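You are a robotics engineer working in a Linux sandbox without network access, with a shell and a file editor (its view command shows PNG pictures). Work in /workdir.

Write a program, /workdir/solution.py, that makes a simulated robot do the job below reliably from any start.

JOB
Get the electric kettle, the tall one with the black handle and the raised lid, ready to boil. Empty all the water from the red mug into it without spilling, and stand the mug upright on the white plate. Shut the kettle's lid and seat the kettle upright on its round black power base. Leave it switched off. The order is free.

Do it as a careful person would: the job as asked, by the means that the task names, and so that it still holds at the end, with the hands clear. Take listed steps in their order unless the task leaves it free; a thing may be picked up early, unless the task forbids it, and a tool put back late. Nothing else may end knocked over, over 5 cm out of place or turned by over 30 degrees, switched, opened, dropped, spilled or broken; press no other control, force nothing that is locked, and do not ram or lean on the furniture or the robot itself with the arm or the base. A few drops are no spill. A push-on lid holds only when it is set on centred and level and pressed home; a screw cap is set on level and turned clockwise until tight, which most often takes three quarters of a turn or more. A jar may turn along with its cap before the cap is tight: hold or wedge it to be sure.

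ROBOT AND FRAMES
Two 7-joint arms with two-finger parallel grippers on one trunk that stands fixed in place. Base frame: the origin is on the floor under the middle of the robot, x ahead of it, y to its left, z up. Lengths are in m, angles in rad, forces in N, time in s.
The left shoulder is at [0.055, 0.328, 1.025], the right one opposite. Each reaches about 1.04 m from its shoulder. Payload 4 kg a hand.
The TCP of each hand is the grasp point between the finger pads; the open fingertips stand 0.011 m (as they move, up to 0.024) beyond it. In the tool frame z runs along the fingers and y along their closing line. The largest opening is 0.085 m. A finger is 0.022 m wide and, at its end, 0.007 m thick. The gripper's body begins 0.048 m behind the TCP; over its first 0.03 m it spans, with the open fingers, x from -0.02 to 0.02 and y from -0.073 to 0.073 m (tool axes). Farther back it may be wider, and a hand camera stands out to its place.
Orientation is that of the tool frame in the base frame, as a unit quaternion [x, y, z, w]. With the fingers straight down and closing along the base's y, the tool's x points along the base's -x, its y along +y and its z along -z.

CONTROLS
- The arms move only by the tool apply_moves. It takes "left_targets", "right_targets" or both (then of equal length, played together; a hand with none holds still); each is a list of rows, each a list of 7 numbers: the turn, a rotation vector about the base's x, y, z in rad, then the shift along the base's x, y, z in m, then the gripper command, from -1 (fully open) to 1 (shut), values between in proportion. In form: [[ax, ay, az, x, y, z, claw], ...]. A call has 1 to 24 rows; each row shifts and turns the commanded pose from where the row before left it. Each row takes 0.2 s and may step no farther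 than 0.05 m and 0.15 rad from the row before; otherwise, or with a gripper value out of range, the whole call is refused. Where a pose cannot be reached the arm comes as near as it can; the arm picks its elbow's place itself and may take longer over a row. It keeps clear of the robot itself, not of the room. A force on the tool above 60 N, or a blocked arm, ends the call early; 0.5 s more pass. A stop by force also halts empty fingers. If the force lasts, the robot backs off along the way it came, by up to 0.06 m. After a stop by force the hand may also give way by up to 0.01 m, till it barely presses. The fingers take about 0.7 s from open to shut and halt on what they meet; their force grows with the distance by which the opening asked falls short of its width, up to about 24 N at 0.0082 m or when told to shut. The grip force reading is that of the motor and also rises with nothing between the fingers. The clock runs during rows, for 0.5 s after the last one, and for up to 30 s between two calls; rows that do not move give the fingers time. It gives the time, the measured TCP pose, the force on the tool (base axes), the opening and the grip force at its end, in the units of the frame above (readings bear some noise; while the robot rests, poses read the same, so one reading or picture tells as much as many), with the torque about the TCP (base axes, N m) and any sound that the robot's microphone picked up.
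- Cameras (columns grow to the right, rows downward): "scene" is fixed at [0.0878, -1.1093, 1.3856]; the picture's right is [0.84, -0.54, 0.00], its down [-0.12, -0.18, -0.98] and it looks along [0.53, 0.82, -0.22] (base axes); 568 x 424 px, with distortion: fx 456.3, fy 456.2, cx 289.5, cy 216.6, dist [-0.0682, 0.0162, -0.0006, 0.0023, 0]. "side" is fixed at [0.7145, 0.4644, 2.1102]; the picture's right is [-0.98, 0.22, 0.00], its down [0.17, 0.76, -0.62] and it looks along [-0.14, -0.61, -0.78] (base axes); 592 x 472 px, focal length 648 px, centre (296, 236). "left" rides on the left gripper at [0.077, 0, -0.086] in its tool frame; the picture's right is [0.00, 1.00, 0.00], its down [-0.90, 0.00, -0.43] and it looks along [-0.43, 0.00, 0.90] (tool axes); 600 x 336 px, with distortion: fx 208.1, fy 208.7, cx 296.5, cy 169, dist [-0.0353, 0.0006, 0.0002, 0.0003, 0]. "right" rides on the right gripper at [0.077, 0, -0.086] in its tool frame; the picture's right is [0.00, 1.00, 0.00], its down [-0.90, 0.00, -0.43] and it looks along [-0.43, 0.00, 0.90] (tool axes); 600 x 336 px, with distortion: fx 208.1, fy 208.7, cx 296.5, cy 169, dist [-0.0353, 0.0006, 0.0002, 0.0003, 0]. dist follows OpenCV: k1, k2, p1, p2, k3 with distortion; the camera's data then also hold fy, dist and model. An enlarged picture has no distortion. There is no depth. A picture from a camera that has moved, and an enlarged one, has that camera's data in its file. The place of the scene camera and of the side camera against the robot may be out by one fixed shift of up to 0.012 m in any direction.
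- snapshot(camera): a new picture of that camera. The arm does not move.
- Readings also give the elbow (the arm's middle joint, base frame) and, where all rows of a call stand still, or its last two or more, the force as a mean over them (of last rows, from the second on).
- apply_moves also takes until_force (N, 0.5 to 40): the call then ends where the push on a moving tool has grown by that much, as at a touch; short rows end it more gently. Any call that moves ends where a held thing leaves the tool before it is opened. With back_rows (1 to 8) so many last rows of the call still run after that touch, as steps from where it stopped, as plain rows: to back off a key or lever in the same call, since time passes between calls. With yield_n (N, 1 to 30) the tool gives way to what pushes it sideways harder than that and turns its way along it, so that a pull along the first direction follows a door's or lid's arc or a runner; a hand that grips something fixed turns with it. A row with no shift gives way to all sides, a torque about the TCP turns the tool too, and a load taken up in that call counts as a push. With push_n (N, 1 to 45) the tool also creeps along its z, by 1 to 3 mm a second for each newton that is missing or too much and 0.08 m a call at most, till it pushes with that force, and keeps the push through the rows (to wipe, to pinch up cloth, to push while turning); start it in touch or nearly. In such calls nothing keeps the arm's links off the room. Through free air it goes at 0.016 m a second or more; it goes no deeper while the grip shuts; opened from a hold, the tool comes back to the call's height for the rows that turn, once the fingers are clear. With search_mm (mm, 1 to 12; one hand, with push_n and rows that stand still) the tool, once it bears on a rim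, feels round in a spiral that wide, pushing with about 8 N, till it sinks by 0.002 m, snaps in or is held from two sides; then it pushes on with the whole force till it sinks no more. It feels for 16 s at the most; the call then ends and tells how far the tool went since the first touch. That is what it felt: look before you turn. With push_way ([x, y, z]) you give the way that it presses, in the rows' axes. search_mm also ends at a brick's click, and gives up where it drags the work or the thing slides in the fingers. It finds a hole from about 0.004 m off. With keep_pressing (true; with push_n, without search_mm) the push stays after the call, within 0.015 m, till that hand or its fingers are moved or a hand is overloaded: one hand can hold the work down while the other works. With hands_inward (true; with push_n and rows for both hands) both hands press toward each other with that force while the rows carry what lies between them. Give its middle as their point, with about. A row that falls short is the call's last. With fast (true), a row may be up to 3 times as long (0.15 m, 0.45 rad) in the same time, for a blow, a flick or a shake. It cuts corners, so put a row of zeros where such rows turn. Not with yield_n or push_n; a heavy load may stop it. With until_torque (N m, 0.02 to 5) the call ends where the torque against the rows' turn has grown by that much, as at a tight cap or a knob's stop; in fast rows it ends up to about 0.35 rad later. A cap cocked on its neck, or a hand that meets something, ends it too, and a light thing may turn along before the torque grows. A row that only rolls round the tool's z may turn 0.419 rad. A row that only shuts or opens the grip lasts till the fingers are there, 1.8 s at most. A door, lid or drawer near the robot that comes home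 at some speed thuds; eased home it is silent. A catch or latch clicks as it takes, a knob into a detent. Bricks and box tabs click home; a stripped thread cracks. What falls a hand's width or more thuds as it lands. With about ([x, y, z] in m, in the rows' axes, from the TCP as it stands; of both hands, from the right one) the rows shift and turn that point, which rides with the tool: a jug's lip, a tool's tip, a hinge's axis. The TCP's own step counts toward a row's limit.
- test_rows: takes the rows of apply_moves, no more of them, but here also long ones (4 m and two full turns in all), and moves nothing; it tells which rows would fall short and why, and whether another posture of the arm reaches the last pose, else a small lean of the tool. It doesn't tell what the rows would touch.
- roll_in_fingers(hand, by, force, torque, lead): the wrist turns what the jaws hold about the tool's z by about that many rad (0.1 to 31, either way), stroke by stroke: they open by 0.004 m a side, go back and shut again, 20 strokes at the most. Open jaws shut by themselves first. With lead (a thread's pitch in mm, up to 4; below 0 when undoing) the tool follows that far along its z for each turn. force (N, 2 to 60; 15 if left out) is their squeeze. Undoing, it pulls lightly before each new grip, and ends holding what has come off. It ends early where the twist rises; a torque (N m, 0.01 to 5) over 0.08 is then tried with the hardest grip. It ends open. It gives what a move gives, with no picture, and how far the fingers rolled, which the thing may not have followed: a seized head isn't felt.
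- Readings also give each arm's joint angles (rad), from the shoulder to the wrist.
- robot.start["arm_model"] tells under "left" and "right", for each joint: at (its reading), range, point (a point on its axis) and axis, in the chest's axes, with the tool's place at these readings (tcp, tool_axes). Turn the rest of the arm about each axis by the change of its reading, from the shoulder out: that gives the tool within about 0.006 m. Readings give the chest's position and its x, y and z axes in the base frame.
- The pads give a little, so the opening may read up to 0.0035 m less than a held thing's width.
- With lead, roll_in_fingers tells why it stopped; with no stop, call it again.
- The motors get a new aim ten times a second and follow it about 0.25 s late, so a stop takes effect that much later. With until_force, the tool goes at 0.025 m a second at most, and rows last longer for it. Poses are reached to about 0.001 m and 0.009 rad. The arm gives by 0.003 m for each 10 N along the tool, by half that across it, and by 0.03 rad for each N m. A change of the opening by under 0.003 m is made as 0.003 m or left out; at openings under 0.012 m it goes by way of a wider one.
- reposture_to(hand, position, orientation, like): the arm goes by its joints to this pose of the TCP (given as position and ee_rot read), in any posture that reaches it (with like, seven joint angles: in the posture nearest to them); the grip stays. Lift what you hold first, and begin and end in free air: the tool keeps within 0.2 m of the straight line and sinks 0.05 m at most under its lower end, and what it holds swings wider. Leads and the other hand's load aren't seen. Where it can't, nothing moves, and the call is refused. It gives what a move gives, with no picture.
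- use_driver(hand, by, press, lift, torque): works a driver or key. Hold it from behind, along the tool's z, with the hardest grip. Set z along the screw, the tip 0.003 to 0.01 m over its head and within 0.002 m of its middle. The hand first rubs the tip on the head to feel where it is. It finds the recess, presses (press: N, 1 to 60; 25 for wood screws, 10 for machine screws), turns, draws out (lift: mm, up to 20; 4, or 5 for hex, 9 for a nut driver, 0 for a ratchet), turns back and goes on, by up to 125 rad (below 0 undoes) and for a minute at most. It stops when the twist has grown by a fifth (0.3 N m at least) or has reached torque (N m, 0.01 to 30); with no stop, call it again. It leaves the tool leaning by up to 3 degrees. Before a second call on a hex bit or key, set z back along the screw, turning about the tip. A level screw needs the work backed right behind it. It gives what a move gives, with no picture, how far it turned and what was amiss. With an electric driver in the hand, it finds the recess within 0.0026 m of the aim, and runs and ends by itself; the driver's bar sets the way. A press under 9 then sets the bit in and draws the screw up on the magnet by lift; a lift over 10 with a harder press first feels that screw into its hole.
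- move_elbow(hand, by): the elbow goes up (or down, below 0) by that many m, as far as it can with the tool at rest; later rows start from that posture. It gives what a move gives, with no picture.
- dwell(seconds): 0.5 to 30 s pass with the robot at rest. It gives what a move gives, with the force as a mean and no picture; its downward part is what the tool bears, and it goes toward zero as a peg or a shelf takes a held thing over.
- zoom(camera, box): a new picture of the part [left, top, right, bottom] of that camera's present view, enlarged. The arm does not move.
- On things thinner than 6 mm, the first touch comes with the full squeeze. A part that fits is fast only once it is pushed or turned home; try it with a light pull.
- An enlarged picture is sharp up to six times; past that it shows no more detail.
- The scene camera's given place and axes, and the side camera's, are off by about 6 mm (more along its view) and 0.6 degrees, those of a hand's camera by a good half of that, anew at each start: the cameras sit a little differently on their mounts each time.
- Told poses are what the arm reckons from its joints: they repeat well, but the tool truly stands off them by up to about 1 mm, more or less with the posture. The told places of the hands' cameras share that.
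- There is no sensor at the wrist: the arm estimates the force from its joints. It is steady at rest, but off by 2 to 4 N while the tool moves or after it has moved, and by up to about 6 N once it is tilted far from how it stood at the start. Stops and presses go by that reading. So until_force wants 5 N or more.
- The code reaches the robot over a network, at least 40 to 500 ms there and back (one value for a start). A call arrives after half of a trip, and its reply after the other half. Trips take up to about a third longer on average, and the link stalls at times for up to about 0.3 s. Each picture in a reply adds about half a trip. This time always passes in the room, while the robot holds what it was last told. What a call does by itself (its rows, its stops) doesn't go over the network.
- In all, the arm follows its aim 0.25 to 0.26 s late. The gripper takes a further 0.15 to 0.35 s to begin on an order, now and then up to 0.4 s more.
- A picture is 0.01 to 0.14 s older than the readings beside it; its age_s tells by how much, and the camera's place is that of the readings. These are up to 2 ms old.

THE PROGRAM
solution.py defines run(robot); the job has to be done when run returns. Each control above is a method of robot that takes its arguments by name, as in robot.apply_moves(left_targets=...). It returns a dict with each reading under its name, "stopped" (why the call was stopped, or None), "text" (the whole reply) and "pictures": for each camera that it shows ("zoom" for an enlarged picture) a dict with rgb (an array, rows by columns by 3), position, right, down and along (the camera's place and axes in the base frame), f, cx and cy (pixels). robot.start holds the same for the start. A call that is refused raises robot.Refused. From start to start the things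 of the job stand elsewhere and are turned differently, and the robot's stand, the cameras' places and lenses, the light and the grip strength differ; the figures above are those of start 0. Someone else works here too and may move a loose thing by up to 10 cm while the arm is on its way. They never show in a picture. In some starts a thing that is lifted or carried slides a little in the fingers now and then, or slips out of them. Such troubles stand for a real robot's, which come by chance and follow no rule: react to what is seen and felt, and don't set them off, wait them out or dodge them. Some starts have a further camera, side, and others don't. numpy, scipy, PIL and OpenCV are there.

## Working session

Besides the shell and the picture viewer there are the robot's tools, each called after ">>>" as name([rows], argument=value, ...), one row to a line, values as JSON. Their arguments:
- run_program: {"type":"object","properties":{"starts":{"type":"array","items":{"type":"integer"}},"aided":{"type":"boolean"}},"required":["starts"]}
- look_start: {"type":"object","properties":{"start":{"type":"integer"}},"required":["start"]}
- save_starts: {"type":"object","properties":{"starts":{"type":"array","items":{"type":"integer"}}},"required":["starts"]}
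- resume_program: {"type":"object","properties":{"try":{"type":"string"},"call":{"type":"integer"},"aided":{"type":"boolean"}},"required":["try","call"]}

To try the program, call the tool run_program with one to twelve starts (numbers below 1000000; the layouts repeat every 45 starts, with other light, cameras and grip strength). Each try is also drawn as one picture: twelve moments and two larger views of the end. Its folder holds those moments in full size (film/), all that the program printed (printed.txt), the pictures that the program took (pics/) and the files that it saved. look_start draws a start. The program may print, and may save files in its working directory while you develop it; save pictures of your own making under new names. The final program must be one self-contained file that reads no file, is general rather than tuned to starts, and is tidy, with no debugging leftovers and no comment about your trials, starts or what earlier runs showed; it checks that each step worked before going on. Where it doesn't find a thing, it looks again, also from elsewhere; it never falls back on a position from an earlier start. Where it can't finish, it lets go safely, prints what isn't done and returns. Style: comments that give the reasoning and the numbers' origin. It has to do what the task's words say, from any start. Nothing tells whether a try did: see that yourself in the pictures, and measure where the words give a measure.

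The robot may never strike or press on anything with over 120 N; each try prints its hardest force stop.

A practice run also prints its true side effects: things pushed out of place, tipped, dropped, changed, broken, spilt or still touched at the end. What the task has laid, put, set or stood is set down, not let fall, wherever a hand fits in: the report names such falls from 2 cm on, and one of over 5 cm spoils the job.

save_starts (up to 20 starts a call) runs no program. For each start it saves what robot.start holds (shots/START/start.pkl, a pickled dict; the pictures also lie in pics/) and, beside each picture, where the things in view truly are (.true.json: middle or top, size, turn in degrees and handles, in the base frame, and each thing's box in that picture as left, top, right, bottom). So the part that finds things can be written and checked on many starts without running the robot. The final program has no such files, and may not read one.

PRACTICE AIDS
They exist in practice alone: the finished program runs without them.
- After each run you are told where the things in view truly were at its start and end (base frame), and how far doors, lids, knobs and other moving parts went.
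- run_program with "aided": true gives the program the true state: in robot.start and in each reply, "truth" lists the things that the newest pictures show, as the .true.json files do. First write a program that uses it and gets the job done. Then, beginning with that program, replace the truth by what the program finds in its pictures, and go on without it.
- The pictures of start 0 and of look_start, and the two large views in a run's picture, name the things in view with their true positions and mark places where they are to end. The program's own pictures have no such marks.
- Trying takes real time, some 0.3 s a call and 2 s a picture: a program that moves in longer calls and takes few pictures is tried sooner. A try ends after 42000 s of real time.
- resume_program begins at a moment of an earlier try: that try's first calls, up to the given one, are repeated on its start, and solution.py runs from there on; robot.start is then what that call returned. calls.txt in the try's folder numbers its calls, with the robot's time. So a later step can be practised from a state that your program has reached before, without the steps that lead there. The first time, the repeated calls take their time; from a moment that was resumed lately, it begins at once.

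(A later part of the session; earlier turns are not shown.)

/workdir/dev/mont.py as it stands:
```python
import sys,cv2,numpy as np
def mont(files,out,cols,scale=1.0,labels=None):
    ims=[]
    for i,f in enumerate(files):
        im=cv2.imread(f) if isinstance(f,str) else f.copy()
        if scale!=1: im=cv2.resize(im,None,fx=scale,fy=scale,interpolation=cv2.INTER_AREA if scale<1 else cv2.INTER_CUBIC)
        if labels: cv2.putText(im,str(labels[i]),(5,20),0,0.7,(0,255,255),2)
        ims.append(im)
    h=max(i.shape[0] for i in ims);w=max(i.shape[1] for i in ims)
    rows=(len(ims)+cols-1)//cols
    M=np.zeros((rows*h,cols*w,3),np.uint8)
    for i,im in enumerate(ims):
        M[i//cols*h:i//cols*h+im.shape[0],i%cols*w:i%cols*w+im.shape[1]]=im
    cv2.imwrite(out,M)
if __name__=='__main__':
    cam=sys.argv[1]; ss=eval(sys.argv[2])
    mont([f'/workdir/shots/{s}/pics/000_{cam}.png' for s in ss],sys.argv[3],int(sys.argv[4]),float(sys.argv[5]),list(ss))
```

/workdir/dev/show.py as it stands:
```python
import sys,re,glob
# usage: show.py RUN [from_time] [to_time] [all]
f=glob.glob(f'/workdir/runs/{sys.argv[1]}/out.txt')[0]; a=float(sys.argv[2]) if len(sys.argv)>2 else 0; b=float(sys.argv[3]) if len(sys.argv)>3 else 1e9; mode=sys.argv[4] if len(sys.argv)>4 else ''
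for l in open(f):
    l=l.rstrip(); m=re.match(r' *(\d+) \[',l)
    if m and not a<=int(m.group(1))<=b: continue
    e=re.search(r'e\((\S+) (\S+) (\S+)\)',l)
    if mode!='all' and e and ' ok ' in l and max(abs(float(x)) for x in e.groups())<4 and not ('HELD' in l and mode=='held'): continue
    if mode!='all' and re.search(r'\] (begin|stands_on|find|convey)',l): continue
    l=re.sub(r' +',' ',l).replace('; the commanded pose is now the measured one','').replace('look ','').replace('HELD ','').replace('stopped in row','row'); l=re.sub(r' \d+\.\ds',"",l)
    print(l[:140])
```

>>> run_program(starts=[14,5,34,21,8,28,0,1,2,12,36,13], aided=true)

```text
start 14: the program ran to its end; ended at 686 s after 757 calls; force stops 0; side effects: none; picture: runs/024_start14/film.png
truly, at the start (base frame, m): mug middle [0.53, -0.234, 0.967], turned 147.0 degrees; electric kettle middle [0.535, -0.002, 1.031], turned 159.0 degrees; side plate middle [0.603, -0.442, 0.93], turned 10.0 degrees; kettle lid middle [0.517, 0.004, 1.195], turned to 81.9 degrees (shut 0.0, open 82.0); kettle base middle [0.931, -0.565, 0.931], turned -90.0 degrees; hob screw middle [0.586, 0.3, 0.923], turned -87.0 degrees; hob screw middle [0.59, 0.39, 0.928], turned -90.0 degrees; hob screw middle [0.612, 0.332, 0.923], turned 47.0 degrees; insulating tape middle [0.6, 0.17, 0.929], turned -90.0 degrees; blanking cap middle [0.62, 0.52, 0.944], turned -90.0 degrees; kettle switch middle [0.473, 0.022, 0.942], turned to -0.0 degrees (shut 0.0, open 14.0); tool drawer middle [0.515, 0.369, 0.774], slid to 0.0 (shut 0.0, open 0.42); hob screw middle [0.704, 0.37, 0.932], turned -90.0 degrees; screw dish middle [0.72, 0.37, 0.933], turned -90.0 degrees; cooker knob middle [0.725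, 0.2, 0.931], turned 178.0 degrees; cooker knob middle [0.75, 0.28, 0.931], turned -115.0 degrees
truly, at the end (base frame, m): mug middle [0.587, -0.448, 0.974], turned -160.0 degrees; electric kettle middle [0.534, 0.006, 1.031], turned 169.0 degrees; side plate middle [0.603, -0.442, 0.93], turned 10.0 degrees; kettle lid middle [0.514, 0.01, 1.195], turned to 82.0 degrees (shut 0.0, open 82.0); kettle base middle [0.931, -0.565, 0.931], turned -90.0 degrees; kettle switch middle [0.468, 0.019, 0.942], turned to 0.0 degrees (shut 0.0, open 14.0); insulating tape middle [0.6, 0.17, 0.929], turned -90.0 degrees
truly, parts that move: kettle lid turns from 0 (shut) to 82 (open) degrees: 81.9 at the start, 12.9 to 82 on the way, 82 at the end; kettle switch turns from 0 (shut) to 14 (open) degrees: -0 at the start, -0 to -0 on the way, 0 at the end; tool drawer slides from 0 (shut) to 420 (open) mm: 0 at the start, 0 to 0 on the way, 0 at the end; microwave door turns from 0 (shut) to 95 (open) degrees: 0 at the start, 0 to 0 on the way, 0 at the end; extension switch turns from -10 (shut) to 10 (open) degrees: 10 at the start, 10 to 10 on the way, 10 at the end

start 5: the program ran to its end; ended at 494 s after 446 calls; force stops 0; side effects: none; picture: runs/024_start5/film.png
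truly, at the start (base frame, m): mug middle [0.619, -0.161, 0.967], turned -86.0 degrees; electric kettle middle [0.615, 0.065, 1.031], turned 80.0 degrees; side plate middle [0.636, -0.393, 0.93], turned -76.0 degrees; kettle lid middle [0.618, 0.084, 1.195], turned to 81.9 degrees (shut 0.0, open 82.0); kettle base middle [0.939, -0.388, 0.931], turned 7.0 degrees; hob screw middle [0.686, 0.35, 0.923], turned -87.0 degrees; kettle switch middle [0.627, 0.131, 0.942], turned to -0.0 degrees (shut 0.0, open 14.0); hob screw middle [0.69, 0.44, 0.928], turned -90.0 degrees; hob screw middle [0.712, 0.382, 0.923], turned 47.0 degrees; insulating tape middle [0.7, 0.22, 0.929], turned -90.0 degrees; tool drawer middle [0.615, 0.419, 0.774], slid to 0.0 (shut 0.0, open 0.42)
truly, at the end (base frame, m): mug middle [0.639, -0.41, 0.974], turned -80.0 degrees; electric kettle middle [0.932, -0.358, 1.047], turned 101.0 degrees; side plate middle [0.636, -0.393, 0.93], turned -76.0 degrees; kettle lid middle [0.937, -0.386, 1.155], turned to -0.0 degrees (shut 0.0, open 82.0); kettle base middle [0.939, -0.388, 0.931], turned 7.0 degrees; pan support middle [0.215, -0.771, 1.053], turned -127.0 degrees; microwave door middle [0.725, -0.813, 1.11], turned to 0.0 degrees (shut 0.0, open 95.0)
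truly, parts that move: kettle lid turns from 0 (shut) to 82 (open) degrees: 81.9 at the start, -0 to 81.9 on the way, -0 at the end; kettle switch turns from 0 (shut) to 14 (open) degrees: -0 at the start, -0 to -0 on the way, 0 at the end; tool drawer slides from 0 (shut) to 420 (open) mm: 0 at the start, 0 to 0 on the way, 0 at the end; microwave door turns from 0 (shut) to 95 (open) degrees: 0 at the start, 0 to 0 on the way, 0 at the end; extension switch turns from -10 (shut) to 10 (open) degrees: 10 at the start, 10 to 10 on the way, 10 at the end

start 34: the program ran to its end; ended at 295 s after 395 calls; force stops 0; side effects: none; picture: runs/024_start34/film.png
truly, at the start (base frame, m): mug middle [0.653, -0.193, 0.967], turned -16.0 degrees; electric kettle middle [0.65, 0.052, 1.031], turned 138.0 degrees; side plate middle [0.636, -0.492, 0.93], turned -78.0 degrees; kettle lid middle [0.635, 0.065, 1.195], turned to 81.9 degrees (shut 0.0, open 82.0); kettle base middle [0.932, -0.375, 0.931], turned -173.0 degrees; hob screw middle [0.686, 0.35, 0.923], turned -87.0 degrees; kettle switch middle [0.601, 0.097, 0.942], turned to -0.0 degrees (shut 0.0, open 14.0); hob screw middle [0.712, 0.382, 0.923], turned 47.0 degrees; insulating tape middle [0.7, 0.22, 0.929], turned -90.0 degrees; tool drawer middle [0.615, 0.419, 0.774], slid to 0.0 (shut 0.0, open 0.42)
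truly, at the end (base frame, m): mug middle [0.636, -0.51, 0.974], turned -90.0 degrees; electric kettle middle [0.909, -0.35, 1.047], turned 128.0 degrees; side plate middle [0.636, -0.492, 0.93], turned -78.0 degrees; kettle lid middle [0.927, -0.373, 1.155], turned to -0.0 degrees (shut 0.0, open 82.0); kettle base middle [0.932, -0.375, 0.931], turned -173.0 degrees; pan support middle [0.215, -0.771, 1.053], turned -127.0 degrees; microwave door middle [0.725, -0.813, 1.11], turned to 0.0 degrees (shut 0.0, open 95.0)
truly, parts that move: kettle lid turns from 0 (shut) to 82 (open) degrees: 81.9 at the start, -0 to 81.9 on the way, -0 at the end; kettle switch turns from 0 (shut) to 14 (open) degrees: -0 at the start, -0 to -0 on the way, 0 at the end; tool drawer slides from 0 (shut) to 420 (open) mm: 0 at the start, 0 to 0 on the way, 0 at the end; microwave door turns from 0 (shut) to 95 (open) degrees: 0 at the start, 0 to 0 on the way, 0 at the end; extension switch turns from -10 (shut) to 10 (open) degrees: 10 at the start, 10 to 10 on the way, 10 at the end; microwave level dial turns from 0 (shut) to 180 (open) degrees: 180 at the start, 180 to 180 on the way, 180 at the end; microwave time dial turns from 0 (shut) to 300 (open) degrees: 0 at the start, 0 to 0 on the way, 0 at the end

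start 21: the program ran to its end; ended at 428 s after 520 calls; force stops 0; side effects: none; picture: runs/024_start21/film.png
truly, at the start (base frame, m): mug middle [0.485, -0.31, 0.967], turned 175.0 degrees; electric kettle middle [0.596, -0.032, 1.031], turned -83.0 degrees; side plate middle [0.566, -0.551, 0.93], turned -24.0 degrees; kettle lid middle [0.599, -0.051, 1.195], turned to 81.9 degrees (shut 0.0, open 82.0); kettle base middle [0.907, -0.599, 0.931], turned -85.0 degrees; hob screw middle [0.54, 0.34, 0.928], turned -90.0 degrees; hob screw middle [0.536, 0.25, 0.923], turned -87.0 degrees; hob screw middle [0.562, 0.282, 0.923], turned 47.0 degrees; blanking cap middle [0.57, 0.47, 0.944], turned -90.0 degrees; gas union middle [0.57, 0.47, 0.935], turned -90.0 degrees; insulating tape middle [0.55, 0.12, 0.929], turned -90.0 degrees; screw dish middle [0.67, 0.32, 0.933], turned -90.0 degrees; hob screw middle [0.674, 0.335, 0.927], turned 48.0 degrees; hob screw middle [0.68, 0.306, 0.932], turned -90.0 degrees; tool drawer middle [0.465, 0.319, 0.774], slid to 0.0 (shut 0.0, open 0.42); cross-head screwdriver middle [0.5, 0.68, 0.934], turned 86.0 degrees
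truly, at the end (base frame, m): mug middle [0.557, -0.535, 0.974], turned 120.0 degrees; electric kettle middle [0.896, -0.633, 1.047], turned -145.0 degrees; side plate middle [0.566, -0.551, 0.93], turned -25.0 degrees; kettle lid middle [0.92, -0.617, 1.155], turned to -0.0 degrees (shut 0.0, open 82.0); kettle base middle [0.919, -0.617, 0.931], turned -85.0 degrees; blanking cap middle [0.57, 0.47, 0.944], turned -90.0 degrees; microwave door middle [0.575, -0.913, 1.11], turned to 0.0 degrees (shut 0.0, open 95.0); gas union middle [0.57, 0.47, 0.935], turned -90.0 degrees
truly, parts that move: kettle lid turns from 0 (shut) to 82 (open) degrees: 81.9 at the start, -0 to 81.9 on the way, -0 at the end; tool drawer slides from 0 (shut) to 420 (open) mm: 0 at the start, 0 to 0 on the way, 0 at the end; microwave door turns from 0 (shut) to 95 (open) degrees: 0 at the start, 0 to 0 on the way, 0 at the end; kettle switch turns from 0 (shut) to 14 (open) degrees: -0 at the start, -0 to -0 on the way, 0 at the end; extension switch turns from -10 (shut) to 10 (open) degrees: 10 at the start, 10 to 10 on the way, 10 at the end

start 8: the program ran to its end; ended at 675 s after 554 calls; force stops 0; side effects: none; picture: runs/024_start8/film.png
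truly, at the start (base frame, m): mug middle [0.457, -0.471, 0.967], turned -138.0 degrees; electric kettle middle [0.512, -0.254, 1.031], turned 5.0 degrees; side plate middle [0.436, -0.734, 0.93], turned 11.0 degrees; kettle lid middle [0.532, -0.252, 1.195], turned to 81.9 degrees (shut 0.0, open 82.0); kettle base middle [0.76, -0.835, 0.931], turned -96.0 degrees; cross-head screwdriver middle [0.45, 0.48, 0.934], turned 86.0 degrees; blanking cap middle [0.52, 0.27, 0.944], turned -90.0 degrees; gas union middle [0.52, 0.27, 0.935], turned -90.0 degrees; kettle switch middle [0.579, -0.249, 0.942], turned to -0.0 degrees (shut 0.0, open 14.0); pliers middle [0.521, 0.498, 0.928], turned -81.0 degrees; detail brush middle [0.59, 0.315, 0.928], turned -114.0 degrees; hob screw middle [0.49, 0.14, 0.928], turned -90.0 degrees; insulating tape middle [0.5, -0.08, 0.929], turned -90.0 degrees; hob screw middle [0.512, 0.082, 0.923], turned 47.0 degrees; wire brush middle [0.598, 0.57, 0.94], turned -79.0 degrees; hob screw middle [0.486, 0.05, 0.923], turned -87.0 degrees
truly, at the end (base frame, m): mug middle [0.445, -0.749, 0.974], turned -60.0 degrees; electric kettle middle [0.724, -0.842, 1.047], turned -164.0 degrees; side plate middle [0.436, -0.734, 0.93], turned 11.0 degrees; kettle lid middle [0.752, -0.835, 1.155], turned to -0.0 degrees (shut 0.0, open 82.0); kettle base middle [0.759, -0.834, 0.931], turned -95.0 degrees; blanking cap middle [0.52, 0.27, 0.944], turned -90.0 degrees; gas union middle [0.52, 0.27, 0.935], turned -90.0 degrees; cross-head screwdriver middle [0.45, 0.48, 0.934], turned 86.0 degrees; detail brush middle [0.59, 0.315, 0.928], turned -114.0 degrees
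truly, parts that move: kettle lid turns from 0 (shut) to 82 (open) degrees: 81.9 at the start, -0 to 81.9 on the way, -0 at the end; kettle switch turns from 0 (shut) to 14 (open) degrees: -0 at the start, -0 to -0 on the way, 0 at the end; extension switch turns from -10 (shut) to 10 (open) degrees: 10 at the start, 10 to 10 on the way, 10 at the end; microwave door turns from 0 (shut) to 95 (open) degrees: 0 at the start, 0 to 0 on the way, 0 at the end

start 28: the program ran to its end; ended at 336 s after 394 calls; force stops 0; side effects: none; picture: runs/024_start28/film.png
truly, at the start (base frame, m): mug middle [0.601, -0.159, 0.967], turned 20.0 degrees; electric kettle middle [0.666, 0.061, 1.031], turned 74.0 degrees; side plate middle [0.647, -0.356, 0.93], turned -104.0 degrees; kettle lid middle [0.67, 0.08, 1.195], turned to 81.9 degrees (shut 0.0, open 82.0); kettle base middle [0.909, -0.503, 0.934], turned 101.0 degrees; hob screw middle [0.686, 0.35, 0.923], turned -87.0 degrees; hob screw middle [0.69, 0.44, 0.928], turned -90.0 degrees; hob screw middle [0.712, 0.382, 0.923], turned 47.0 degrees; insulating tape middle [0.7, 0.22, 0.929], turned -90.0 degrees; kettle switch middle [0.684, 0.125, 0.942], turned to -0.0 degrees (shut 0.0, open 14.0); tool drawer middle [0.615, 0.419, 0.774], slid to 0.0 (shut 0.0, open 0.42)
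truly, at the end (base frame, m): mug middle [0.632, -0.364, 0.974], turned -150.0 degrees; electric kettle middle [0.895, -0.476, 1.047], turned 111.0 degrees; side plate middle [0.647, -0.356, 0.93], turned -104.0 degrees; kettle lid middle [0.905, -0.503, 1.155], turned to -0.0 degrees (shut 0.0, open 82.0); kettle base middle [0.909, -0.503, 0.932], turned 102.0 degrees; pan support middle [0.215, -0.771, 1.053], turned -127.0 degrees; microwave door middle [0.725, -0.813, 1.11], turned to 0.0 degrees (shut 0.0, open 95.0)
truly, parts that move: kettle lid turns from 0 (shut) to 82 (open) degrees: 81.9 at the start, -0 to 81.9 on the way, -0 at the end; kettle switch turns from 0 (shut) to 14 (open) degrees: -0 at the start, -0 to -0 on the way, 0 at the end; tool drawer slides from 0 (shut) to 420 (open) mm: 0 at the start, 0 to 0 on the way, 0 at the end; microwave door turns from 0 (shut) to 95 (open) degrees: 0 at the start, 0 to 0 on the way, 0 at the end; extension switch turns from -10 (shut) to 10 (open) degrees: 10 at the start, 10 to 10 on the way, 10 at the end

start 0: the program ran to its end; ended at 467 s after 423 calls; force stops 0; side effects: none; picture: runs/024_start0/film.png
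truly, at the start (base frame, m): mug middle [0.496, -0.259, 0.967], turned 126.0 degrees; electric kettle middle [0.629, -0.089, 1.031], turned -170.0 degrees; side plate middle [0.567, -0.514, 0.93], turned 83.0 degrees; kettle lid middle [0.61, -0.093, 1.195], turned to 81.9 degrees (shut 0.0, open 82.0); kettle base middle [0.828, -0.568, 0.931], turned -83.0 degrees; hob screw middle [0.59, 0.34, 0.928], turned -90.0 degrees; hob screw middle [0.586, 0.25, 0.923], turned -87.0 degrees; hob screw middle [0.612, 0.282, 0.923], turned 47.0 degrees; blanking cap middle [0.62, 0.47, 0.944], turned -90.0 degrees; gas union middle [0.62, 0.47, 0.935], turned -90.0 degrees; kettle switch middle [0.563, -0.101, 0.942], turned to -0.0 degrees (shut 0.0, open 14.0); insulating tape middle [0.6, 0.12, 0.929], turned -90.0 degrees; tool drawer middle [0.515, 0.319, 0.774], slid to 0.0 (shut 0.0, open 0.42); hob screw middle [0.704, 0.32, 0.932], turned -90.0 degrees; cross-head screwdriver middle [0.55, 0.68, 0.934], turned 86.0 degrees; screw dish middle [0.72, 0.32, 0.933], turned -90.0 degrees
truly, at the end (base frame, m): mug middle [0.567, -0.532, 0.974], turned -90.0 degrees; electric kettle middle [0.815, -0.536, 1.047], turned 110.0 degrees; side plate middle [0.567, -0.514, 0.93], turned 83.0 degrees; kettle lid middle [0.824, -0.563, 1.155], turned to -0.0 degrees (shut 0.0, open 82.0); kettle base middle [0.828, -0.568, 0.931], turned -83.0 degrees; blanking cap middle [0.62, 0.47, 0.944], turned -90.0 degrees
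truly, parts that move: kettle lid turns from 0 (shut) to 82 (open) degrees: 81.9 at the start, -0 to 82 on the way, -0 at the end; kettle switch turns from 0 (shut) to 14 (open) degrees: -0 at the start, -0 to -0 on the way, 0 at the end; tool drawer slides from 0 (shut) to 420 (open) mm: 0 at the start, 0 to 0 on the way, 0 at the end; extension switch turns from -10 (shut) to 10 (open) degrees: 10 at the start, 10 to 10 on the way, 10 at the end; microwave door turns from 0 (shut) to 95 (open) degrees: 0 at the start, 0 to 0 on the way, 0 at the end

start 1: the program ran to its end; ended at 593 s after 553 calls; force stops 0; side effects: none; picture: runs/024_start1/film.png
truly, at the start (base frame, m): mug middle [0.465, -0.202, 0.967], turned -165.0 degrees; electric kettle middle [0.538, -0.034, 1.031], turned -167.0 degrees; side plate middle [0.511, -0.388, 0.93], turned -175.0 degrees; kettle lid middle [0.519, -0.039, 1.195], turned to 81.9 degrees (shut 0.0, open 82.0); kettle base middle [0.713, -0.412, 0.939], turned -131.0 degrees; hob screw middle [0.536, 0.3, 0.923], turned -87.0 degrees; hob screw middle [0.54, 0.39, 0.928], turned -90.0 degrees; hob screw middle [0.562, 0.332, 0.923], turned 47.0 degrees; insulating tape middle [0.55, 0.17, 0.929], turned -90.0 degrees; blanking cap middle [0.57, 0.52, 0.944], turned -90.0 degrees; gas union middle [0.57, 0.52, 0.935], turned -90.0 degrees; kettle cord middle [0.666, -0.298, 0.946]; hob screw middle [0.654, 0.37, 0.932], turned -90.0 degrees; kettle switch middle [0.472, -0.049, 0.942], turned to -0.0 degrees (shut 0.0, open 14.0); screw dish middle [0.67, 0.37, 0.933], turned -90.0 degrees; hob screw middle [0.68, 0.356, 0.932], turned -90.0 degrees
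truly, at the end (base frame, m): mug middle [0.504, -0.424, 0.974], turned -73.0 degrees; electric kettle middle [0.713, -0.403, 1.053], turned 135.0 degrees; side plate middle [0.511, -0.388, 0.93], turned -175.0 degrees; kettle lid middle [0.738, -0.429, 1.159], turned to -0.0 degrees (shut 0.0, open 82.0); kettle base middle [0.728, -0.42, 0.936], turned -133.0 degrees; kettle switch middle [0.662, -0.351, 0.969], turned to -0.0 degrees (shut 0.0, open 14.0); kettle cord middle [0.672, -0.295, 0.947]; pot holder middle [0.986, -0.418, 1.234], turned -90.0 degrees; blanking cap middle [0.57, 0.52, 0.944], turned -90.0 degrees
truly, parts that move: kettle lid turns from 0 (shut) to 82 (open) degrees: 81.9 at the start, -0 to 81.9 on the way, -0 at the end; kettle switch turns from 0 (shut) to 14 (open) degrees: -0 at the start, -0 to -0 on the way, -0 at the end; tool drawer slides from 0 (shut) to 420 (open) mm: 0 at the start, 0 to 0 on the way, 0 at the end; microwave door turns from 0 (shut) to 95 (open) degrees: 0 at the start, 0 to 0 on the way, 0 at the end; extension switch turns from -10 (shut) to 10 (open) degrees: 10 at the start, 10 to 10 on the way, 10 at the end

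start 2: the program ran to its end; ended at 845 s after 667 calls; force stops 0; side effects: none; picture: runs/024_start2/film.png
truly, at the start (base frame, m): mug middle [0.543, -0.176, 0.967], turned -28.0 degrees; electric kettle middle [0.538, 0.02, 1.031], turned 153.0 degrees; side plate middle [0.563, -0.471, 0.93], turned -21.0 degrees; kettle lid middle [0.521, 0.028, 1.195], turned to 81.9 degrees (shut 0.0, open 82.0); kettle base middle [0.68, -0.615, 0.931], turned 130.0 degrees; hob screw middle [0.586, 0.3, 0.923], turned -87.0 degrees; hob screw middle [0.59, 0.39, 0.928], turned -90.0 degrees; hob screw middle [0.612, 0.332, 0.923], turned 47.0 degrees; insulating tape middle [0.6, 0.17, 0.929], turned -90.0 degrees; kettle switch middle [0.479, 0.051, 0.942], turned to -0.0 degrees (shut 0.0, open 14.0); blanking cap middle [0.62, 0.52, 0.944], turned -90.0 degrees; gas union middle [0.62, 0.52, 0.935], turned -90.0 degrees; tool drawer middle [0.515, 0.369, 0.774], slid to 0.0 (shut 0.0, open 0.42); hob screw middle [0.704, 0.37, 0.932], turned -90.0 degrees; screw dish middle [0.72, 0.37, 0.933], turned -90.0 degrees; cooker knob middle [0.725, 0.2, 0.931], turned 178.0 degrees
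truly, at the end (base frame, m): mug middle [0.569, -0.488, 0.974], turned -69.0 degrees; electric kettle middle [0.705, -0.59, 1.047], turned 44.0 degrees; side plate middle [0.563, -0.471, 0.93], turned -21.0 degrees; kettle lid middle [0.684, -0.61, 1.155], turned to -0.0 degrees (shut 0.0, open 82.0); kettle base middle [0.68, -0.614, 0.931], turned 130.0 degrees; microwave door middle [0.625, -0.863, 1.11], turned to 0.0 degrees (shut 0.0, open 95.0)
truly, parts that move: kettle lid turns from 0 (shut) to 82 (open) degrees: 81.9 at the start, -0 to 81.9 on the way, -0 at the end; kettle switch turns from 0 (shut) to 14 (open) degrees: -0 at the start, -0 to -0 on the way, 0 at the end; tool drawer slides from 0 (shut) to 420 (open) mm: 0 at the start, 0 to 0 on the way, 0 at the end; microwave door turns from 0 (shut) to 95 (open) degrees: 0 at the start, 0 to 0 on the way, 0 at the end; extension switch turns from -10 (shut) to 10 (open) degrees: 10 at the start, 10 to 10 on the way, 10 at the end

start 12: the program ran to its end; ended at 363 s after 397 calls; force stops 0; side effects: none; picture: runs/024_start12/film.png
truly, at the start (base frame, m): mug middle [0.535, -0.203, 0.967], turned 15.0 degrees; electric kettle middle [0.572, 0.028, 1.031], turned 159.0 degrees; side plate middle [0.56, -0.478, 0.93], turned 105.0 degrees; kettle lid middle [0.554, 0.034, 1.195], turned to 81.9 degrees (shut 0.0, open 82.0); kettle base middle [0.806, -0.522, 0.931], turned -145.0 degrees; hob screw middle [0.586, 0.3, 0.923], turned -87.0 degrees; hob screw middle [0.59, 0.39, 0.928], turned -90.0 degrees; hob screw middle [0.612, 0.332, 0.923], turned 47.0 degrees; insulating tape middle [0.6, 0.17, 0.929], turned -90.0 degrees; blanking cap middle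 [0.62, 0.52, 0.944], turned -90.0 degrees; kettle switch middle [0.51, 0.052, 0.942], turned to -0.0 degrees (shut 0.0, open 14.0); tool drawer middle [0.515, 0.369, 0.774], slid to 0.0 (shut 0.0, open 0.42); hob screw middle [0.704, 0.37, 0.932], turned -90.0 degrees; screw dish middle [0.72, 0.37, 0.933], turned -90.0 degrees; hob screw middle [0.724, 0.385, 0.927], turned 48.0 degrees; cooker knob middle [0.725, 0.2, 0.931], turned 178.0 degrees
truly, at the end (base frame, m): mug middle [0.563, -0.495, 0.974], turned -79.0 degrees; electric kettle middle [0.799, -0.487, 1.047], turned 99.0 degrees; side plate middle [0.56, -0.478, 0.93], turned 105.0 degrees; kettle lid middle [0.803, -0.515, 1.155], turned to -0.0 degrees (shut 0.0, open 82.0); kettle base middle [0.806, -0.522, 0.931], turned -145.0 degrees; microwave door middle [0.625, -0.863, 1.11], turned to 0.0 degrees (shut 0.0, open 95.0)
truly, parts that move: kettle lid turns from 0 (shut) to 82 (open) degrees: 81.9 at the start, -0 to 81.9 on the way, -0 at the end; kettle switch turns from 0 (shut) to 14 (open) degrees: -0 at the start, -0 to -0 on the way, 0 at the end; tool drawer slides from 0 (shut) to 420 (open) mm: 0 at the start, 0 to 0 on the way, 0 at the end; microwave door turns from 0 (shut) to 95 (open) degrees: 0 at the start, 0 to 0 on the way, 0 at the end; extension switch turns from -10 (shut) to 10 (open) degrees: 10 at the start, 10 to 10 on the way, 10 at the end

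start 36: the program ran to its end; ended at 322 s after 411 calls; force stops 0; side effects: none; picture: runs/024_start36/film.png
truly, at the start (base frame, m): mug middle [0.653, -0.181, 0.967], turned 131.0 degrees; electric kettle middle [0.638, 0.042, 1.031], turned -120.0 degrees; side plate middle [0.682, -0.476, 0.93], turned 82.0 degrees; kettle lid middle [0.629, 0.025, 1.195], turned to 81.9 degrees (shut 0.0, open 82.0); kettle base middle [0.825, -0.451, 0.943], turned 118.0 degrees; hob screw middle [0.686, 0.35, 0.923], turned -87.0 degrees; hob screw middle [0.69, 0.44, 0.928], turned -90.0 degrees; hob screw middle [0.712, 0.382, 0.923], turned 47.0 degrees; insulating tape middle [0.7, 0.22, 0.929], turned -90.0 degrees; kettle switch middle [0.604, -0.016, 0.942], turned to -0.0 degrees (shut 0.0, open 14.0); tool drawer middle [0.615, 0.419, 0.774], slid to 0.0 (shut 0.0, open 0.42)
truly, at the end (base frame, m): mug middle [0.694, -0.464, 0.974], turned 40.0 degrees; electric kettle middle [0.683, 0.052, 1.031], turned -29.0 degrees; side plate middle [0.682, -0.476, 0.93], turned 82.0 degrees; kettle lid middle [0.658, 0.067, 1.139], turned to -0.0 degrees (shut 0.0, open 82.0); kettle base middle [0.826, -0.451, 0.943], turned 118.0 degrees; kettle switch middle [0.741, 0.02, 0.942], turned to 0.0 degrees (shut 0.0, open 14.0)
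truly, parts that move: kettle lid turns from 0 (shut) to 82 (open) degrees: 81.9 at the start, -0 to 81.9 on the way, -0 at the end; kettle switch turns from 0 (shut) to 14 (open) degrees: -0 at the start, -0 to -0 on the way, 0 at the end; tool drawer slides from 0 (shut) to 420 (open) mm: 0 at the start, 0 to 0 on the way, 0 at the end; microwave door turns from 0 (shut) to 95 (open) degrees: 0 at the start, 0 to 0 on the way, 0 at the end; extension switch turns from -10 (shut) to 10 (open) degrees: 10 at the start, 10 to 10 on the way, 10 at the end

start 13: the program ran to its end; ended at 518 s after 424 calls; force stops 0; side effects: none; picture: runs/024_start13/film.png
truly, at the start (base frame, m): mug middle [0.53, -0.262, 0.967], turned -95.0 degrees; electric kettle middle [0.552, -0.035, 1.031], turned -94.0 degrees; side plate middle [0.514, -0.522, 0.93], turned -161.0 degrees; kettle lid middle [0.551, -0.055, 1.195], turned to 81.9 degrees (shut 0.0, open 82.0); kettle base middle [0.711, -0.387, 0.937], turned 100.0 degrees; hob screw middle [0.54, 0.34, 0.928], turned -90.0 degrees; hob screw middle [0.536, 0.25, 0.923], turned -87.0 degrees; hob screw middle [0.562, 0.282, 0.923], turned 47.0 degrees; blanking cap middle [0.57, 0.47, 0.944], turned -90.0 degrees; gas union middle [0.57, 0.47, 0.935], turned -90.0 degrees; insulating tape middle [0.55, 0.12, 0.929], turned -90.0 degrees; kettle switch middle [0.547, -0.102, 0.942], turned to -0.0 degrees (shut 0.0, open 14.0); screw dish middle [0.67, 0.32, 0.933], turned -90.0 degrees; hob screw middle [0.674, 0.335, 0.927], turned 48.0 degrees; hob screw middle [0.68, 0.306, 0.932], turned -90.0 degrees; tool drawer middle [0.465, 0.319, 0.774], slid to 0.0 (shut 0.0, open 0.42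)
truly, at the end (base frame, m): mug middle [0.505, -0.507, 0.974], turned 121.0 degrees; electric kettle middle [0.71, -0.418, 1.047], turned -84.0 degrees; side plate middle [0.514, -0.522, 0.93], turned -161.0 degrees; kettle lid middle [0.708, -0.39, 1.155], turned to -0.0 degrees (shut 0.0, open 82.0); kettle base middle [0.712, -0.386, 0.931], turned 99.0 degrees; blanking cap middle [0.57, 0.47, 0.944], turned -90.0 degrees; microwave door middle [0.575, -0.913, 1.11], turned to 0.0 degrees (shut 0.0, open 95.0); gas union middle [0.57, 0.47, 0.935], turned -90.0 degrees
truly, parts that move: kettle lid turns from 0 (shut) to 82 (open) degrees: 81.9 at the start, -0 to 81.9 on the way, -0 at the end; kettle switch turns from 0 (shut) to 14 (open) degrees: -0 at the start, -0 to -0 on the way, -0 at the end; tool drawer slides from 0 (shut) to 420 (open) mm: 0 at the start, 0 to 0 on the way, 0 at the end; microwave door turns from 0 (shut) to 95 (open) degrees: 0 at the start, 0 to 0 on the way, 0 at the end; extension switch turns from -10 (shut) to 10 (open) degrees: 10 at the start, 10 to 10 on the way, 10 at the end
```

```bash
cd /workdir; cp -r src old/src_run024; for s in 14 5 34 21 8 28 0 1 2 12 36 13; do echo "== $s: $(grep -c RETRY runs/024_start$s/out.txt) retries; $(grep -E 'Done|Not done|Error' runs/024_start$s/out.txt)"; grep RETRY runs/024_start$s/out.txt | cut -c1-120; done
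```

```text
== 14: 12 retries; Not done: shut lid, seat kettle (the lid did not latch).
  281 [251/176] RETRY the lid did not latch [-0.  3. -1.] 0.0
  320 [297/200] RETRY the lid did not latch [-1.  3. -1.] 0.0
  358 [343/224] RETRY the lid did not latch [-1.  2. -2.] 0.0
  394 [389/248] RETRY the lid did not latch [-1.  1. -2.] 0.0
  432 [435/272] RETRY the lid did not latch [-2.  0. -2.] 0.0
  468 [481/296] RETRY the lid did not latch [-3.  2. -1.] 0.0
  503 [527/320] RETRY the lid did not latch [ 0.  0. -5.] 0.0
  539 [573/344] RETRY the lid did not latch [-1.  1. -0.] 0.0
  576 [619/368] RETRY the lid did not latch [-2.  1. -2.] 0.0
  612 [665/392] RETRY the lid did not latch [-0.  1. -2.] 0.0
  649 [711/416] RETRY the lid did not latch [-3.  2. -2.] 0.0
  686 [757/440] RETRY the lid did not latch [-1.  1. -1.] 0.0
== 5: 1 retries; Done: mug emptied and on the plate, lid shut, kettle on its base.
  359 [327/243] RETRY no way found to carry it on [ 2. -1.  3.] 0.0553
== 34: 0 retries; Done: mug emptied and on the plate, lid shut, kettle on its base.
== 21: 4 retries; Done: mug emptied and on the plate, lid shut, kettle on its base.
  269 [350/266] RETRY the power base has moved [ -0.  -2. -15.] 0.0371
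  273 [359/273] RETRY the kettle has slid in the fingers [ -1.  -0. -14.] 0.0368
  292 [391/299] RETRY the kettle met nothing to stand on [-5. -3.  4.] 0.0368
  321 [404/303] RETRY no way found to carry it on [1. 2. 1.] 0.0551
== 8: 6 retries; Done: mug emptied and on the plate, lid shut, kettle on its base.
  402 [318/234] RETRY stopped in row 10 (right hand): the arm was blocked; the commanded pose is now the measured one [ 
  423 [329/238] RETRY no way found to carry it on [ 1. -1. -1.] 0.0552
  496 [398/292] RETRY the arm fell short [ -2.   1. -15.] 0.0405
  529 [411/296] RETRY no way found to carry it on [ 1. -2. -1.] 0.0556
  597 [477/349] RETRY stopped in row 13 (right hand): the arm was blocked; the commanded pose is now the measured one [ 
  599 [487/357] RETRY the kettle has slid in the fingers [ -2.   0. -16.] 0.0412
== 28: 0 retries; Done: mug emptied and on the plate, lid shut, kettle on its base.
== 0: 0 retries; Done: mug emptied and on the plate, lid shut, kettle on its base.
== 1: 3 retries; Done: mug emptied and on the plate, lid shut, kettle on its base.
  174 [128/89] RETRY no way found to carry it on [ 0. -1. -2.] 0.024
  434 [387/290] RETRY the kettle has slid in the fingers [  0.   1. -19.] 0.0408
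  486 [435/326] RETRY the kettle does not stand well on the power base [-0. -1. -1.] 0.0548
== 2: 6 retries; Done: mug emptied and on the plate, lid shut, kettle on its base.
  196 [154/123] RETRY the mug has slid in the fingers [ 0. -1. -1.] 0.012
  237 [166/127] RETRY no way found to carry it on [1. 2. 1.] 0.0244
  371 [272/207] RETRY the mug has slid in the fingers [ 2. -1. -3.] 0.0117
  589 [456/349] RETRY the kettle has slid in the fingers [  1.  -1. -14.] 0.04
  645 [504/384] RETRY the kettle does not stand well on the power base [ 2. -2.  1.] 0.0549
  760 [600/456] RETRY the kettle has slid in the fingers [  1.  -1. -16.] 0.0468
== 12: 0 retries; Done: mug emptied and on the plate, lid shut, kettle on its base.
== 36: 12 retries; Not done: seat kettle (no way found for the arm).
  229 [235/166] RETRY no way found for the arm [ 0. -2.  1.] 0.0
  229 [251/182] RETRY no way found for the arm [ 0. -2.  1.] 0.0
  229 [267/198] RETRY no way found for the arm [ 0. -2.  1.] 0.0
  229 [283/214] RETRY no way found for the arm [ 0. -2.  1.] 0.0
  229 [299/230] RETRY no way found for the arm [ 0. -2.  1.] 0.0
  229 [315/246] RETRY no way found for the arm [ 0. -2.  1.] 0.0
  229 [331/262] RETRY no way found for the arm [ 0. -2.  1.] 0.0
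  229 [347/278] RETRY no way found for the arm [ 0. -2.  1.] 0.0
  229 [363/294] RETRY no way found for the arm [ 0. -2.  1.] 0.0
  229 [379/310] RETRY no way found for the arm [ 0. -2.  1.] 0.0
  229 [395/326] RETRY no way found for the arm [ 0. -2.  1.] 0.0
  229 [411/342] RETRY no way found for the arm [ 0. -2.  1.] 0.0
== 13: 0 retries; Done: mug emptied and on the plate, lid shut, kettle on its base.
```

```bash
cd /workdir && python3 dev/show.py 024_start14 0 330; echo; python3 dev/show.py 024_start36 150 330
```

```text
 38 [42/33] trusted ['scene', 'right', 'left', 'side']
 38 [42/33] identify power base ok a0.68/1399 e(-4 2 -1) t0/0 old #7
 38 [42/33] spot [0. 0. 0.]
 38 [42/33] empty_mug
 38 [58/49] swivel mug
 38 [58/49] plan right cost 1.0 az -33 pitch 89
 106 [83/64] release right F [-2. 3. -2.] gap 0.0772
 117 [94/70] plan right cost 2.0 az 49 pitch 35
 147 [115/83] lift right F [-1. 2. 4.] gap 0.0148
 174 [151/113] end pose: tilt 112 yaw -22 [ 0.03 -0.08 0.322] q [-0.3 0.3 -0.6 1.3 -0.5 0.9 1.2]
 193 [158/117] place_mug
 217 [184/138] end pose: tilt 0 yaw -160 [ 0. -0. 0.006] q [ 0.6 0.5 0.3 2.2 -1.8 -1.2 0.5]
 217 [184/138] set_down right F [-2. 3. -5.] gap 0.0124
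 227 [190/142] release right F [-2. 0. -4.] gap 0.012
 240 [207/154] on seat [ 0.001 -0. -0.001] tilt 0.0 True
 240 [207/154] shut_lid
 240 [217/164] lid False 81.9 #43
 240 [217/164] plan right cost 0.4 az -0 pitch 45
 281 [251/176] RETRY the lid did not latch [-0. 3. -1.] 0.0
 281 [251/176] shut_lid
 281 [263/188] lid False 81.9 #49
 281 [263/188] plan right cost 0.4 az -0 pitch 45
 320 [297/200] RETRY the lid did not latch [-1. 3. -1.] 0.0
 320 [297/200] shut_lid
 320 [309/212] lid False 81.8 #55
 320 [309/212] plan right cost 0.4 az -0 pitch 45
Not done: shut lid, seat kettle (the lid did not latch).

 155 [136/97] place_mug
 172 [156/112] end pose: tilt 0 yaw 40 [-0. -0. 0.006] q [ 1. 1. 1.2 1.7 -2.4 -0.3 1.3]
 172 [156/112] set_down right F [-1. 0. -2.] gap 0.012
 178 [160/114] release right F [-1. -1. 2.] gap 0.012
 188 [173/122] on seat [-0.001 0. -0. ] tilt 0.3 True
 188 [173/122] shut_lid
 188 [180/129] lid True 81.9 #43
 188 [180/129] plan right cost 1.6 az 60 pitch 25
 211 [196/139] lid False 3.0 #47
 211 [196/139] plan right cost 0.4 az 60 pitch 45
 226 [214/147] > appl heard: click
 229 [219/150] lid False -0.0 #51
 229 [219/150] seat_kettle
 229 [225/156] on seat [-0.163 0.523 -0.03 ] tilt 10.0 False
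 229 [235/166] RETRY no way found for the arm [ 0. -2. 1.] 0.0
 229 [235/166] seat_kettle
 229 [241/172] on seat [-0.162 0.522 -0.021] tilt 10.3 False
 229 [251/182] RETRY no way found for the arm [ 0. -2. 1.] 0.0
 229 [251/182] seat_kettle
 229 [257/188] on seat [-0.162 0.522 -0.028] tilt 10.1 False
 229 [267/198] RETRY no way found for the arm [ 0. -2. 1.] 0.0
 229 [267/198] seat_kettle
 229 [273/204] on seat [-0.163 0.522 -0.03 ] tilt 10.0 False
 229 [283/214] RETRY no way found for the arm [ 0. -2. 1.] 0.0
 229 [283/214] seat_kettle
 229 [289/220] on seat [-0.163 0.522 -0.03 ] tilt 9.9 False
 229 [299/230] RETRY no way found for the arm [ 0. -2. 1.] 0.0
 229 [299/230] seat_kettle
 229 [305/236] on seat [-0.163 0.522 -0.03 ] tilt 9.9 False
 229 [315/246] RETRY no way found for the arm [ 0. -2. 1.] 0.0
 229 [315/246] seat_kettle
 229 [321/252] on seat [-0.163 0.522 -0.031] tilt 10.0 False
 229 [331/262] RETRY no way found for the arm [ 0. -2. 1.] 0.0
 229 [331/262] seat_kettle
 229 [337/268] on seat [-0.163 0.522 -0.031] tilt 9.9 False
 229 [347/278] RETRY no way found for the arm [ 0. -2. 1.] 0.0
 229 [347/278] seat_kettle
 229 [353/284] on seat [-0.163 0.522 -0.03 ] tilt 10.0 False
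 229 [363/294] RETRY no way found for the arm [ 0. -2. 1.] 0.0
 229 [363/294] seat_kettle
 229 [369/300] on seat [-0.163 0.522 -0.031] tilt 10.0 False
 229 [379/310] RETRY no way found for the arm [ 0. -2. 1.] 0.0
 229 [379/310] seat_kettle
 229 [385/316] on seat [-0.163 0.522 -0.03 ] tilt 9.9 False
 229 [395/326] RETRY no way found for the arm [ 0. -2. 1.] 0.0
 229 [395/326] seat_kettle
 229 [401/332] on seat [-0.163 0.522 -0.031] tilt 9.9 False
 229 [411/342] RETRY no way found for the arm [ 0. -2. 1.] 0.0
Not done: seat kettle (no way found for the arm).
 229 [411/342] end
```

```bash
cd /workdir && cat dev/replay.py dev/pm.py; python3 dev/show.py 024_start14 238 285 all; ls runs/024_start14/pics | sed -n 155,178p
```

```text
import sys,pickle,time,glob,os,json
os.environ.setdefault('OMP_NUM_THREADS','1')
exec(compile(''.join(open(f).read() for f in sorted(glob.glob('/workdir/src/*.py'))),'/workdir/solution.py','exec'))
from PIL import Image
np.set_printoptions(precision=3,suppress=True,linewidth=170)
class O: pass
class Run:
    def __init__(s,name):
        s.d=d=f'/workdir/runs/{name}'; s.LOG,s.VIEWS=pickle.load(open(d+'/log.pkl','rb'))
        s.files=[f for f in sorted(glob.glob(d+'/pics/*.png'),key=lambda f:int(os.path.basename(f).split('_')[0])) if '/000_' not in f]
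        n=int(name.split('start')[1]); rb=O(); rb.start=pickle.load(open('/workdir/shots/%d/start.pkl'%(n%45),'rb'))
        rb.start['pictures']={os.path.basename(f)[4:-4]:s.picture(f) for f in glob.glob(d+'/pics/000_*.png')}
        s.arms=[Arm(rb,'right'),Arm(rb,'left')]; s.things=[Mug(),Kettle(),Plate(),Base()]; s.E=Eyes(rb,s.arms,s.things); s.cams={c.name:c for c in s.E.cameras}; s.by={t.name:t for t in s.things}
    def picture(s,f):
        p=json.load(open(f[:-4]+'.json')); p['rgb']=np.array(Image.open(f).convert('RGB')); return p
    def view(s,k):
        c,b=s.VIEWS[k]; return View(s.cams[c],s.picture(s.files[k-1]),b)
    def at(s,i,when='before'):
        e=s.LOG[i]; st=e[when]
        for t in s.things: t.pose=st['things'][t.name]
        s.things[1].lid=st['lid']
        for n,x in st['errors'].items(): s.cams[n].error=x
        for a in s.arms:
            a.pose,a.angles,a.gap,ld,a.hold=st['arms'][a.side]; a.load=s.by.get(ld)
        V=[s.view(k) for k in range(e['first'],e['last']+1)]
        s.E.close_ups=lambda t,cs,m:[(v,t) for v in V]
        return e,V
    def draw(s,V,things,out='/workdir/v/a.png',cols=3):
        ims=[]
        for v in V:
            im=v.rgb.astype(np.uint8)[...,::-1].copy()
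            for t in things:
                P=visible_edges(t,s.things,origin(v.pose),v.blockers)[0]
                for p in v.project(P): cv2.circle(im,tuple(int(x) for x in p),1,(0,255,0),-1)
            c=np.zeros((480,600,3),np.uint8); c[:im.shape[0],:im.shape[1]]=im[:480,:600]; ims.append(c)
        while len(ims)%cols: ims.append(0*ims[0])
        cv2.imwrite(out,np.vstack([np.hstack(ims[i:i+cols]) for i in range(0,len(ims),cols)]))
NAMES = {'mug': 'mug', 'kettle': 'electric kettle', 'plate': 'side plate', 'power base': 'kettle base'}
MID = {'mug': [.0182, 0, .0475], 'kettle': [.032, 0, .111], 'plate': [0, 0, .01], 'power base': [0, 0, .0115]}
def err(e,t):
    T=e['T'][NAMES[t.name]]; d=(apply(t.pose,np.array([MID[t.name]]))[0]-T['centre'])*1000
    return 'e(%.0f %.0f %.0f)'%tuple(d)+(' y%.0f/%.0f'%(yaw_of(t.pose)/DEG,T['yaw']) if t.HANDLE is not None else '')+' t%.0f/%d'%(tilt_of(t.pose)/DEG,T['tilt'])
import sys,glob; sys.path.insert(0,'/workdir/dev')
from mont import mont
# usage: pm.py RUN "[indices by order, start pictures left out]" cols scale
run=sys.argv[1]; cols=int(sys.argv[3]); sc=float(sys.argv[4]) if len(sys.argv)>4 else 1
d=f'/workdir/runs/{run}'
al=[f for f in sorted(glob.glob(f'{d}/pics/*.png')) if '/000_' not in f]
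ids=range(len(al)) if sys.argv[2]=='all' else eval(sys.argv[2])
fs=[al[i] for i in ids if -len(al)<=i<len(al)]
mont(fs,'/workdir/v/a.png',cols,sc,[f'{i}' for i in ids][:len(fs)]); print(len(al))
 240 [199/146] stands_on mug plate
 240 [203/150] mug ok a0.71/294 e(-3 2 -1) y-160/-160 t0/0 #39
 240 [207/154] peek plate ok a0.80/346 e(-2 2 -0) t0/0 #40
 240 [207/154] on seat [ 0.001 -0. -0.001] tilt 0.0 True
 240 [207/154] shut_lid
 240 [210/157] kettle ok a0.78/1259 e(-1 0 0) y159/159 t0/0 #41
 240 [214/161] mug ok a0.67/321 e(-3 2 -1) y-160/-160 t0/0 #42
 240 [217/164] lid False 81.9 #43
 240 [217/164] begin
 240 [217/164] plan right cost 0.4 az -0 pitch 45
 254 [225/168] mug ok a0.60/450 e(-3 2 -0) y-160/-160 t0/0 #44
 254 [229/172] kettle ok a0.73/1385 e(-1 0 0) y159/159 t0/0 #45
 260 [234/176] kettle ok a0.74/1338 e(-1 0 0) y159/159 t0/0 #46
 281 [251/176] RETRY the lid did not latch [-0. 3. -1.] 0.0
 281 [251/176] shut_lid
 281 [255/180] kettle ok a0.73/1391 e(-1 0 0) y161/161 t0/0 #47
 281 [259/184] mug ok a0.60/450 e(-3 2 -1) y-160/-160 t0/0 #48
 281 [263/188] lid False 81.9 #49
 281 [263/188] begin
 281 [263/188] plan right cost 0.4 az -0 pitch 45
Not done: shut lid, seat kettle (the lid did not latch).
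121_zoom.json
121_zoom.png
122_zoom.json
122_zoom.png
123_zoom.json
123_zoom.png
124_zoom.json
124_zoom.png
126_zoom.json
126_zoom.png
127_zoom.json
127_zoom.png
129_zoom.json
129_zoom.png
131_zoom.json
131_zoom.png
132_zoom.json
132_zoom.png
133_zoom.json
133_zoom.png
138_zoom.json
138_zoom.png
139_zoom.json
139_zoom.png
```

```bash
cd /workdir && python3 dev/show.py 024_start21 215 430 held
```

```text
 248 [315/237] lift right F [1. 0. 2.] gap 0.0371
 251 [320/241] kettle ok a0.70/1410 e(0 -2 -0) y-25/-26 t3/3 gap0.0371 F[ 1. 1. -14.] tq29.4 z0.030 #62
 253 [326/245] kettle ok a0.68/1422 e(0 -3 -1) y-25/-25 t3/3 gap0.0371 F[ 2. 1. -14.] tq29.3 z0.045 #63
 253 [329/248] power base ok a0.64/547 e(2 -6 -1) t1/0 #64
 262 [335/252] kettle ok a0.69/1296 e(0 -3 0) y-90/-89 t2/3 gap0.0377 F[ 1. 2. -14.] tq28.9 z0.038 #65
 269 [344/260] kettle ok a0.62/1282 e(5 -14 -1) y-153/-148 t2/5 gap0.0371 F[ -0. -2. -15.] tq32.8 z0.041 #67
 269 [350/266] power base ok a0.52/260 e(3 -4 -1) t0/0 #68
 269 [350/266] peek power base ok a0.52/260 e(3 -4 -1) t0/0 #69
 269 [350/266] RETRY the power base has moved [ -0. -2. -15.] 0.0371
 269 [350/266] seat_kettle
 273 [356/270] kettle ok a0.67/1237 e(1 -2 2) y-149/-149 t4/4 gap0.0368 F[ -1. -0. -14.] tq32.2 z0.051 #70
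 273 [359/273] peek power base ok a0.57/253 e(3 -4 -1) t0/0 #71
 273 [359/273] RETRY the kettle has slid in the fingers [ -1. -0. -14.] 0.0368
 273 [359/273] seat_kettle
 276 [365/277] kettle ok a0.66/1248 e(2 -4 0) y-149/-149 t4/4 gap0.0368 F[ -2. -0. -15.] tq32.4 z0.049 #72
 276 [368/280] peek power base ok a0.58/263 e(3 -4 -1) t0/0 #73
 279 [373/284] kettle ok a0.67/1253 e(1 -4 0) y-149/-149 t4/4 gap0.0368 F[ -1. -0. -15.] tq33.0 z0.051 #74
 279 [377/288] peek power base ok a0.59/307 e(3 -4 -1) t0/0 #75
 282 [382/292] kettle ok a0.67/1259 e(2 -3 1) y-150/-150 t4/4 gap0.0368 F[ -1. -0. -15.] tq33.7 z0.044 #76
 282 [385/295] peek power base ok a0.60/296 e(3 -4 -1) t0/0 #77
 282 [385/295] end pose: tilt 4 yaw -150 [-0. -0. 0.02] q [ 0.3 0.9 1. 1.4 -1.8 -0.3 0.5]
 282 [385/295] set_down right F [ -1. -0. -15.] gap 0.0368
 286 [390/299] kettle ok a0.62/1244 e(2 -5 -1) y-149/-150 t4/3 gap0.0368 F[ -0. -1. -15.] tq36.7 z0.014 #78
 292 [391/299] RETRY the kettle met nothing to stand on [-5. -3. 4.] 0.0368
 292 [391/299] seat_kettle
 292 [391/299] put_back right F [-5. -3. 4.] gap 0.0368
 308 [395/299] release right F [ 0. 1. -8.] gap 0.0348
 321 [404/303] RETRY no way found to carry it on [1. 2. 1.] 0.0551
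 321 [404/303] seat_kettle
 321 [411/310] peek power base ok a0.63/543 e(2 -6 -1) t0/0 #81
 321 [411/310] on seat [-0.323 0.609 -0.015] tilt 0.4 False
 321 [424/323] power base ok a0.63/544 e(2 -6 -1) t1/0 #85
 321 [424/323] plan right cost 2.7 az 77 pitch 14
 367 [446/338] lift right F [3. 0. 4.] gap 0.0377
 370 [451/342] kettle ok a0.69/1424 e(-0 -2 -1) y-15/-16 t2/2 gap0.0377 F[ 2. 1. -15.] tq32.0 z0.030 #90
 372 [457/346] kettle ok a0.68/1429 e(-0 -2 -1) y-15/-16 t3/3 gap0.0377 F[ 1. 2. -13.] tq31.9 z0.045 #91
 372 [460/349] power base ok a0.67/460 e(2 -6 -1) t1/0 #92
 382 [466/353] kettle ok a0.70/1313 e(0 -3 -0) y-84/-84 t2/2 gap0.0377 F[ 2. 2. -16.] tq30.1 z0.040 #93
 390 [475/361] kettle ok a0.66/1256 e(1 -2 1) y-142/-141 t2/2 gap0.0377 F[ 0. -1. -15.] tq31.8 z0.042 #95
 390 [479/365] peek power base ok a0.48/275 e(2 -4 2) t2/0 #96
 390 [479/365] end pose: tilt 1 yaw -150 [-0. 0.001 0.019] q [ 0.4 1.1 1.4 1.4 1.6 -0.1 -3.1]
 390 [479/365] set_down right F [ 0. -1. -15.] gap 0.0377
 395 [480/365] > appl stops so far: 1
 395 [480/365] > appl row 10 (right hand): the arm was blocked
 395 [484/369] kettle ok a0.66/1248 e(2 -2 1) y-140/-140 t3/3 gap0.0377 F[ -0. 0. -16.] tq32.1 z0.036 #97
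 401 [485/369] > appl stops so far: 1
 404 [486/369] > appl stops so far: 1
 405 [487/369] > appl stops so far: 1
 405 [487/369] release right F [-3. -2. -2.] gap 0.0377
 407 [488/369] > appl stops so far: 1
 412 [493/373] > appl stops so far: 1
 415 [495/373] > appl stops so far: 1
 418 [496/373] > appl stops so far: 1
 418 [502/379] peek power base ok a0.57/216 e(1 -4 2) t2/0 #100
 418 [502/379] on seat [ 0.004 0.001 -0.001] tilt 1.5 True
 425 [504/379] > appl stops so far: 1
 425 [504/379] place_mug
 425 [512/387] on seat [ 0. -0. -0.] tilt 0.5 True
 425 [512/387] seat_kettle
 425 [516/391] kettle ok a0.71/1632 e(2 -4 -1) y-144/-145 t0/0 #103
 425 [520/395] peek power base ok a0.60/380 e(1 -5 2) t2/0 #104
 425 [520/395] on seat [ 0.004 0.002 -0.002] tilt 1.7 True
Done: mug emptied and on the plate, lid shut, kettle on its base.
 425 [520/395] end
```

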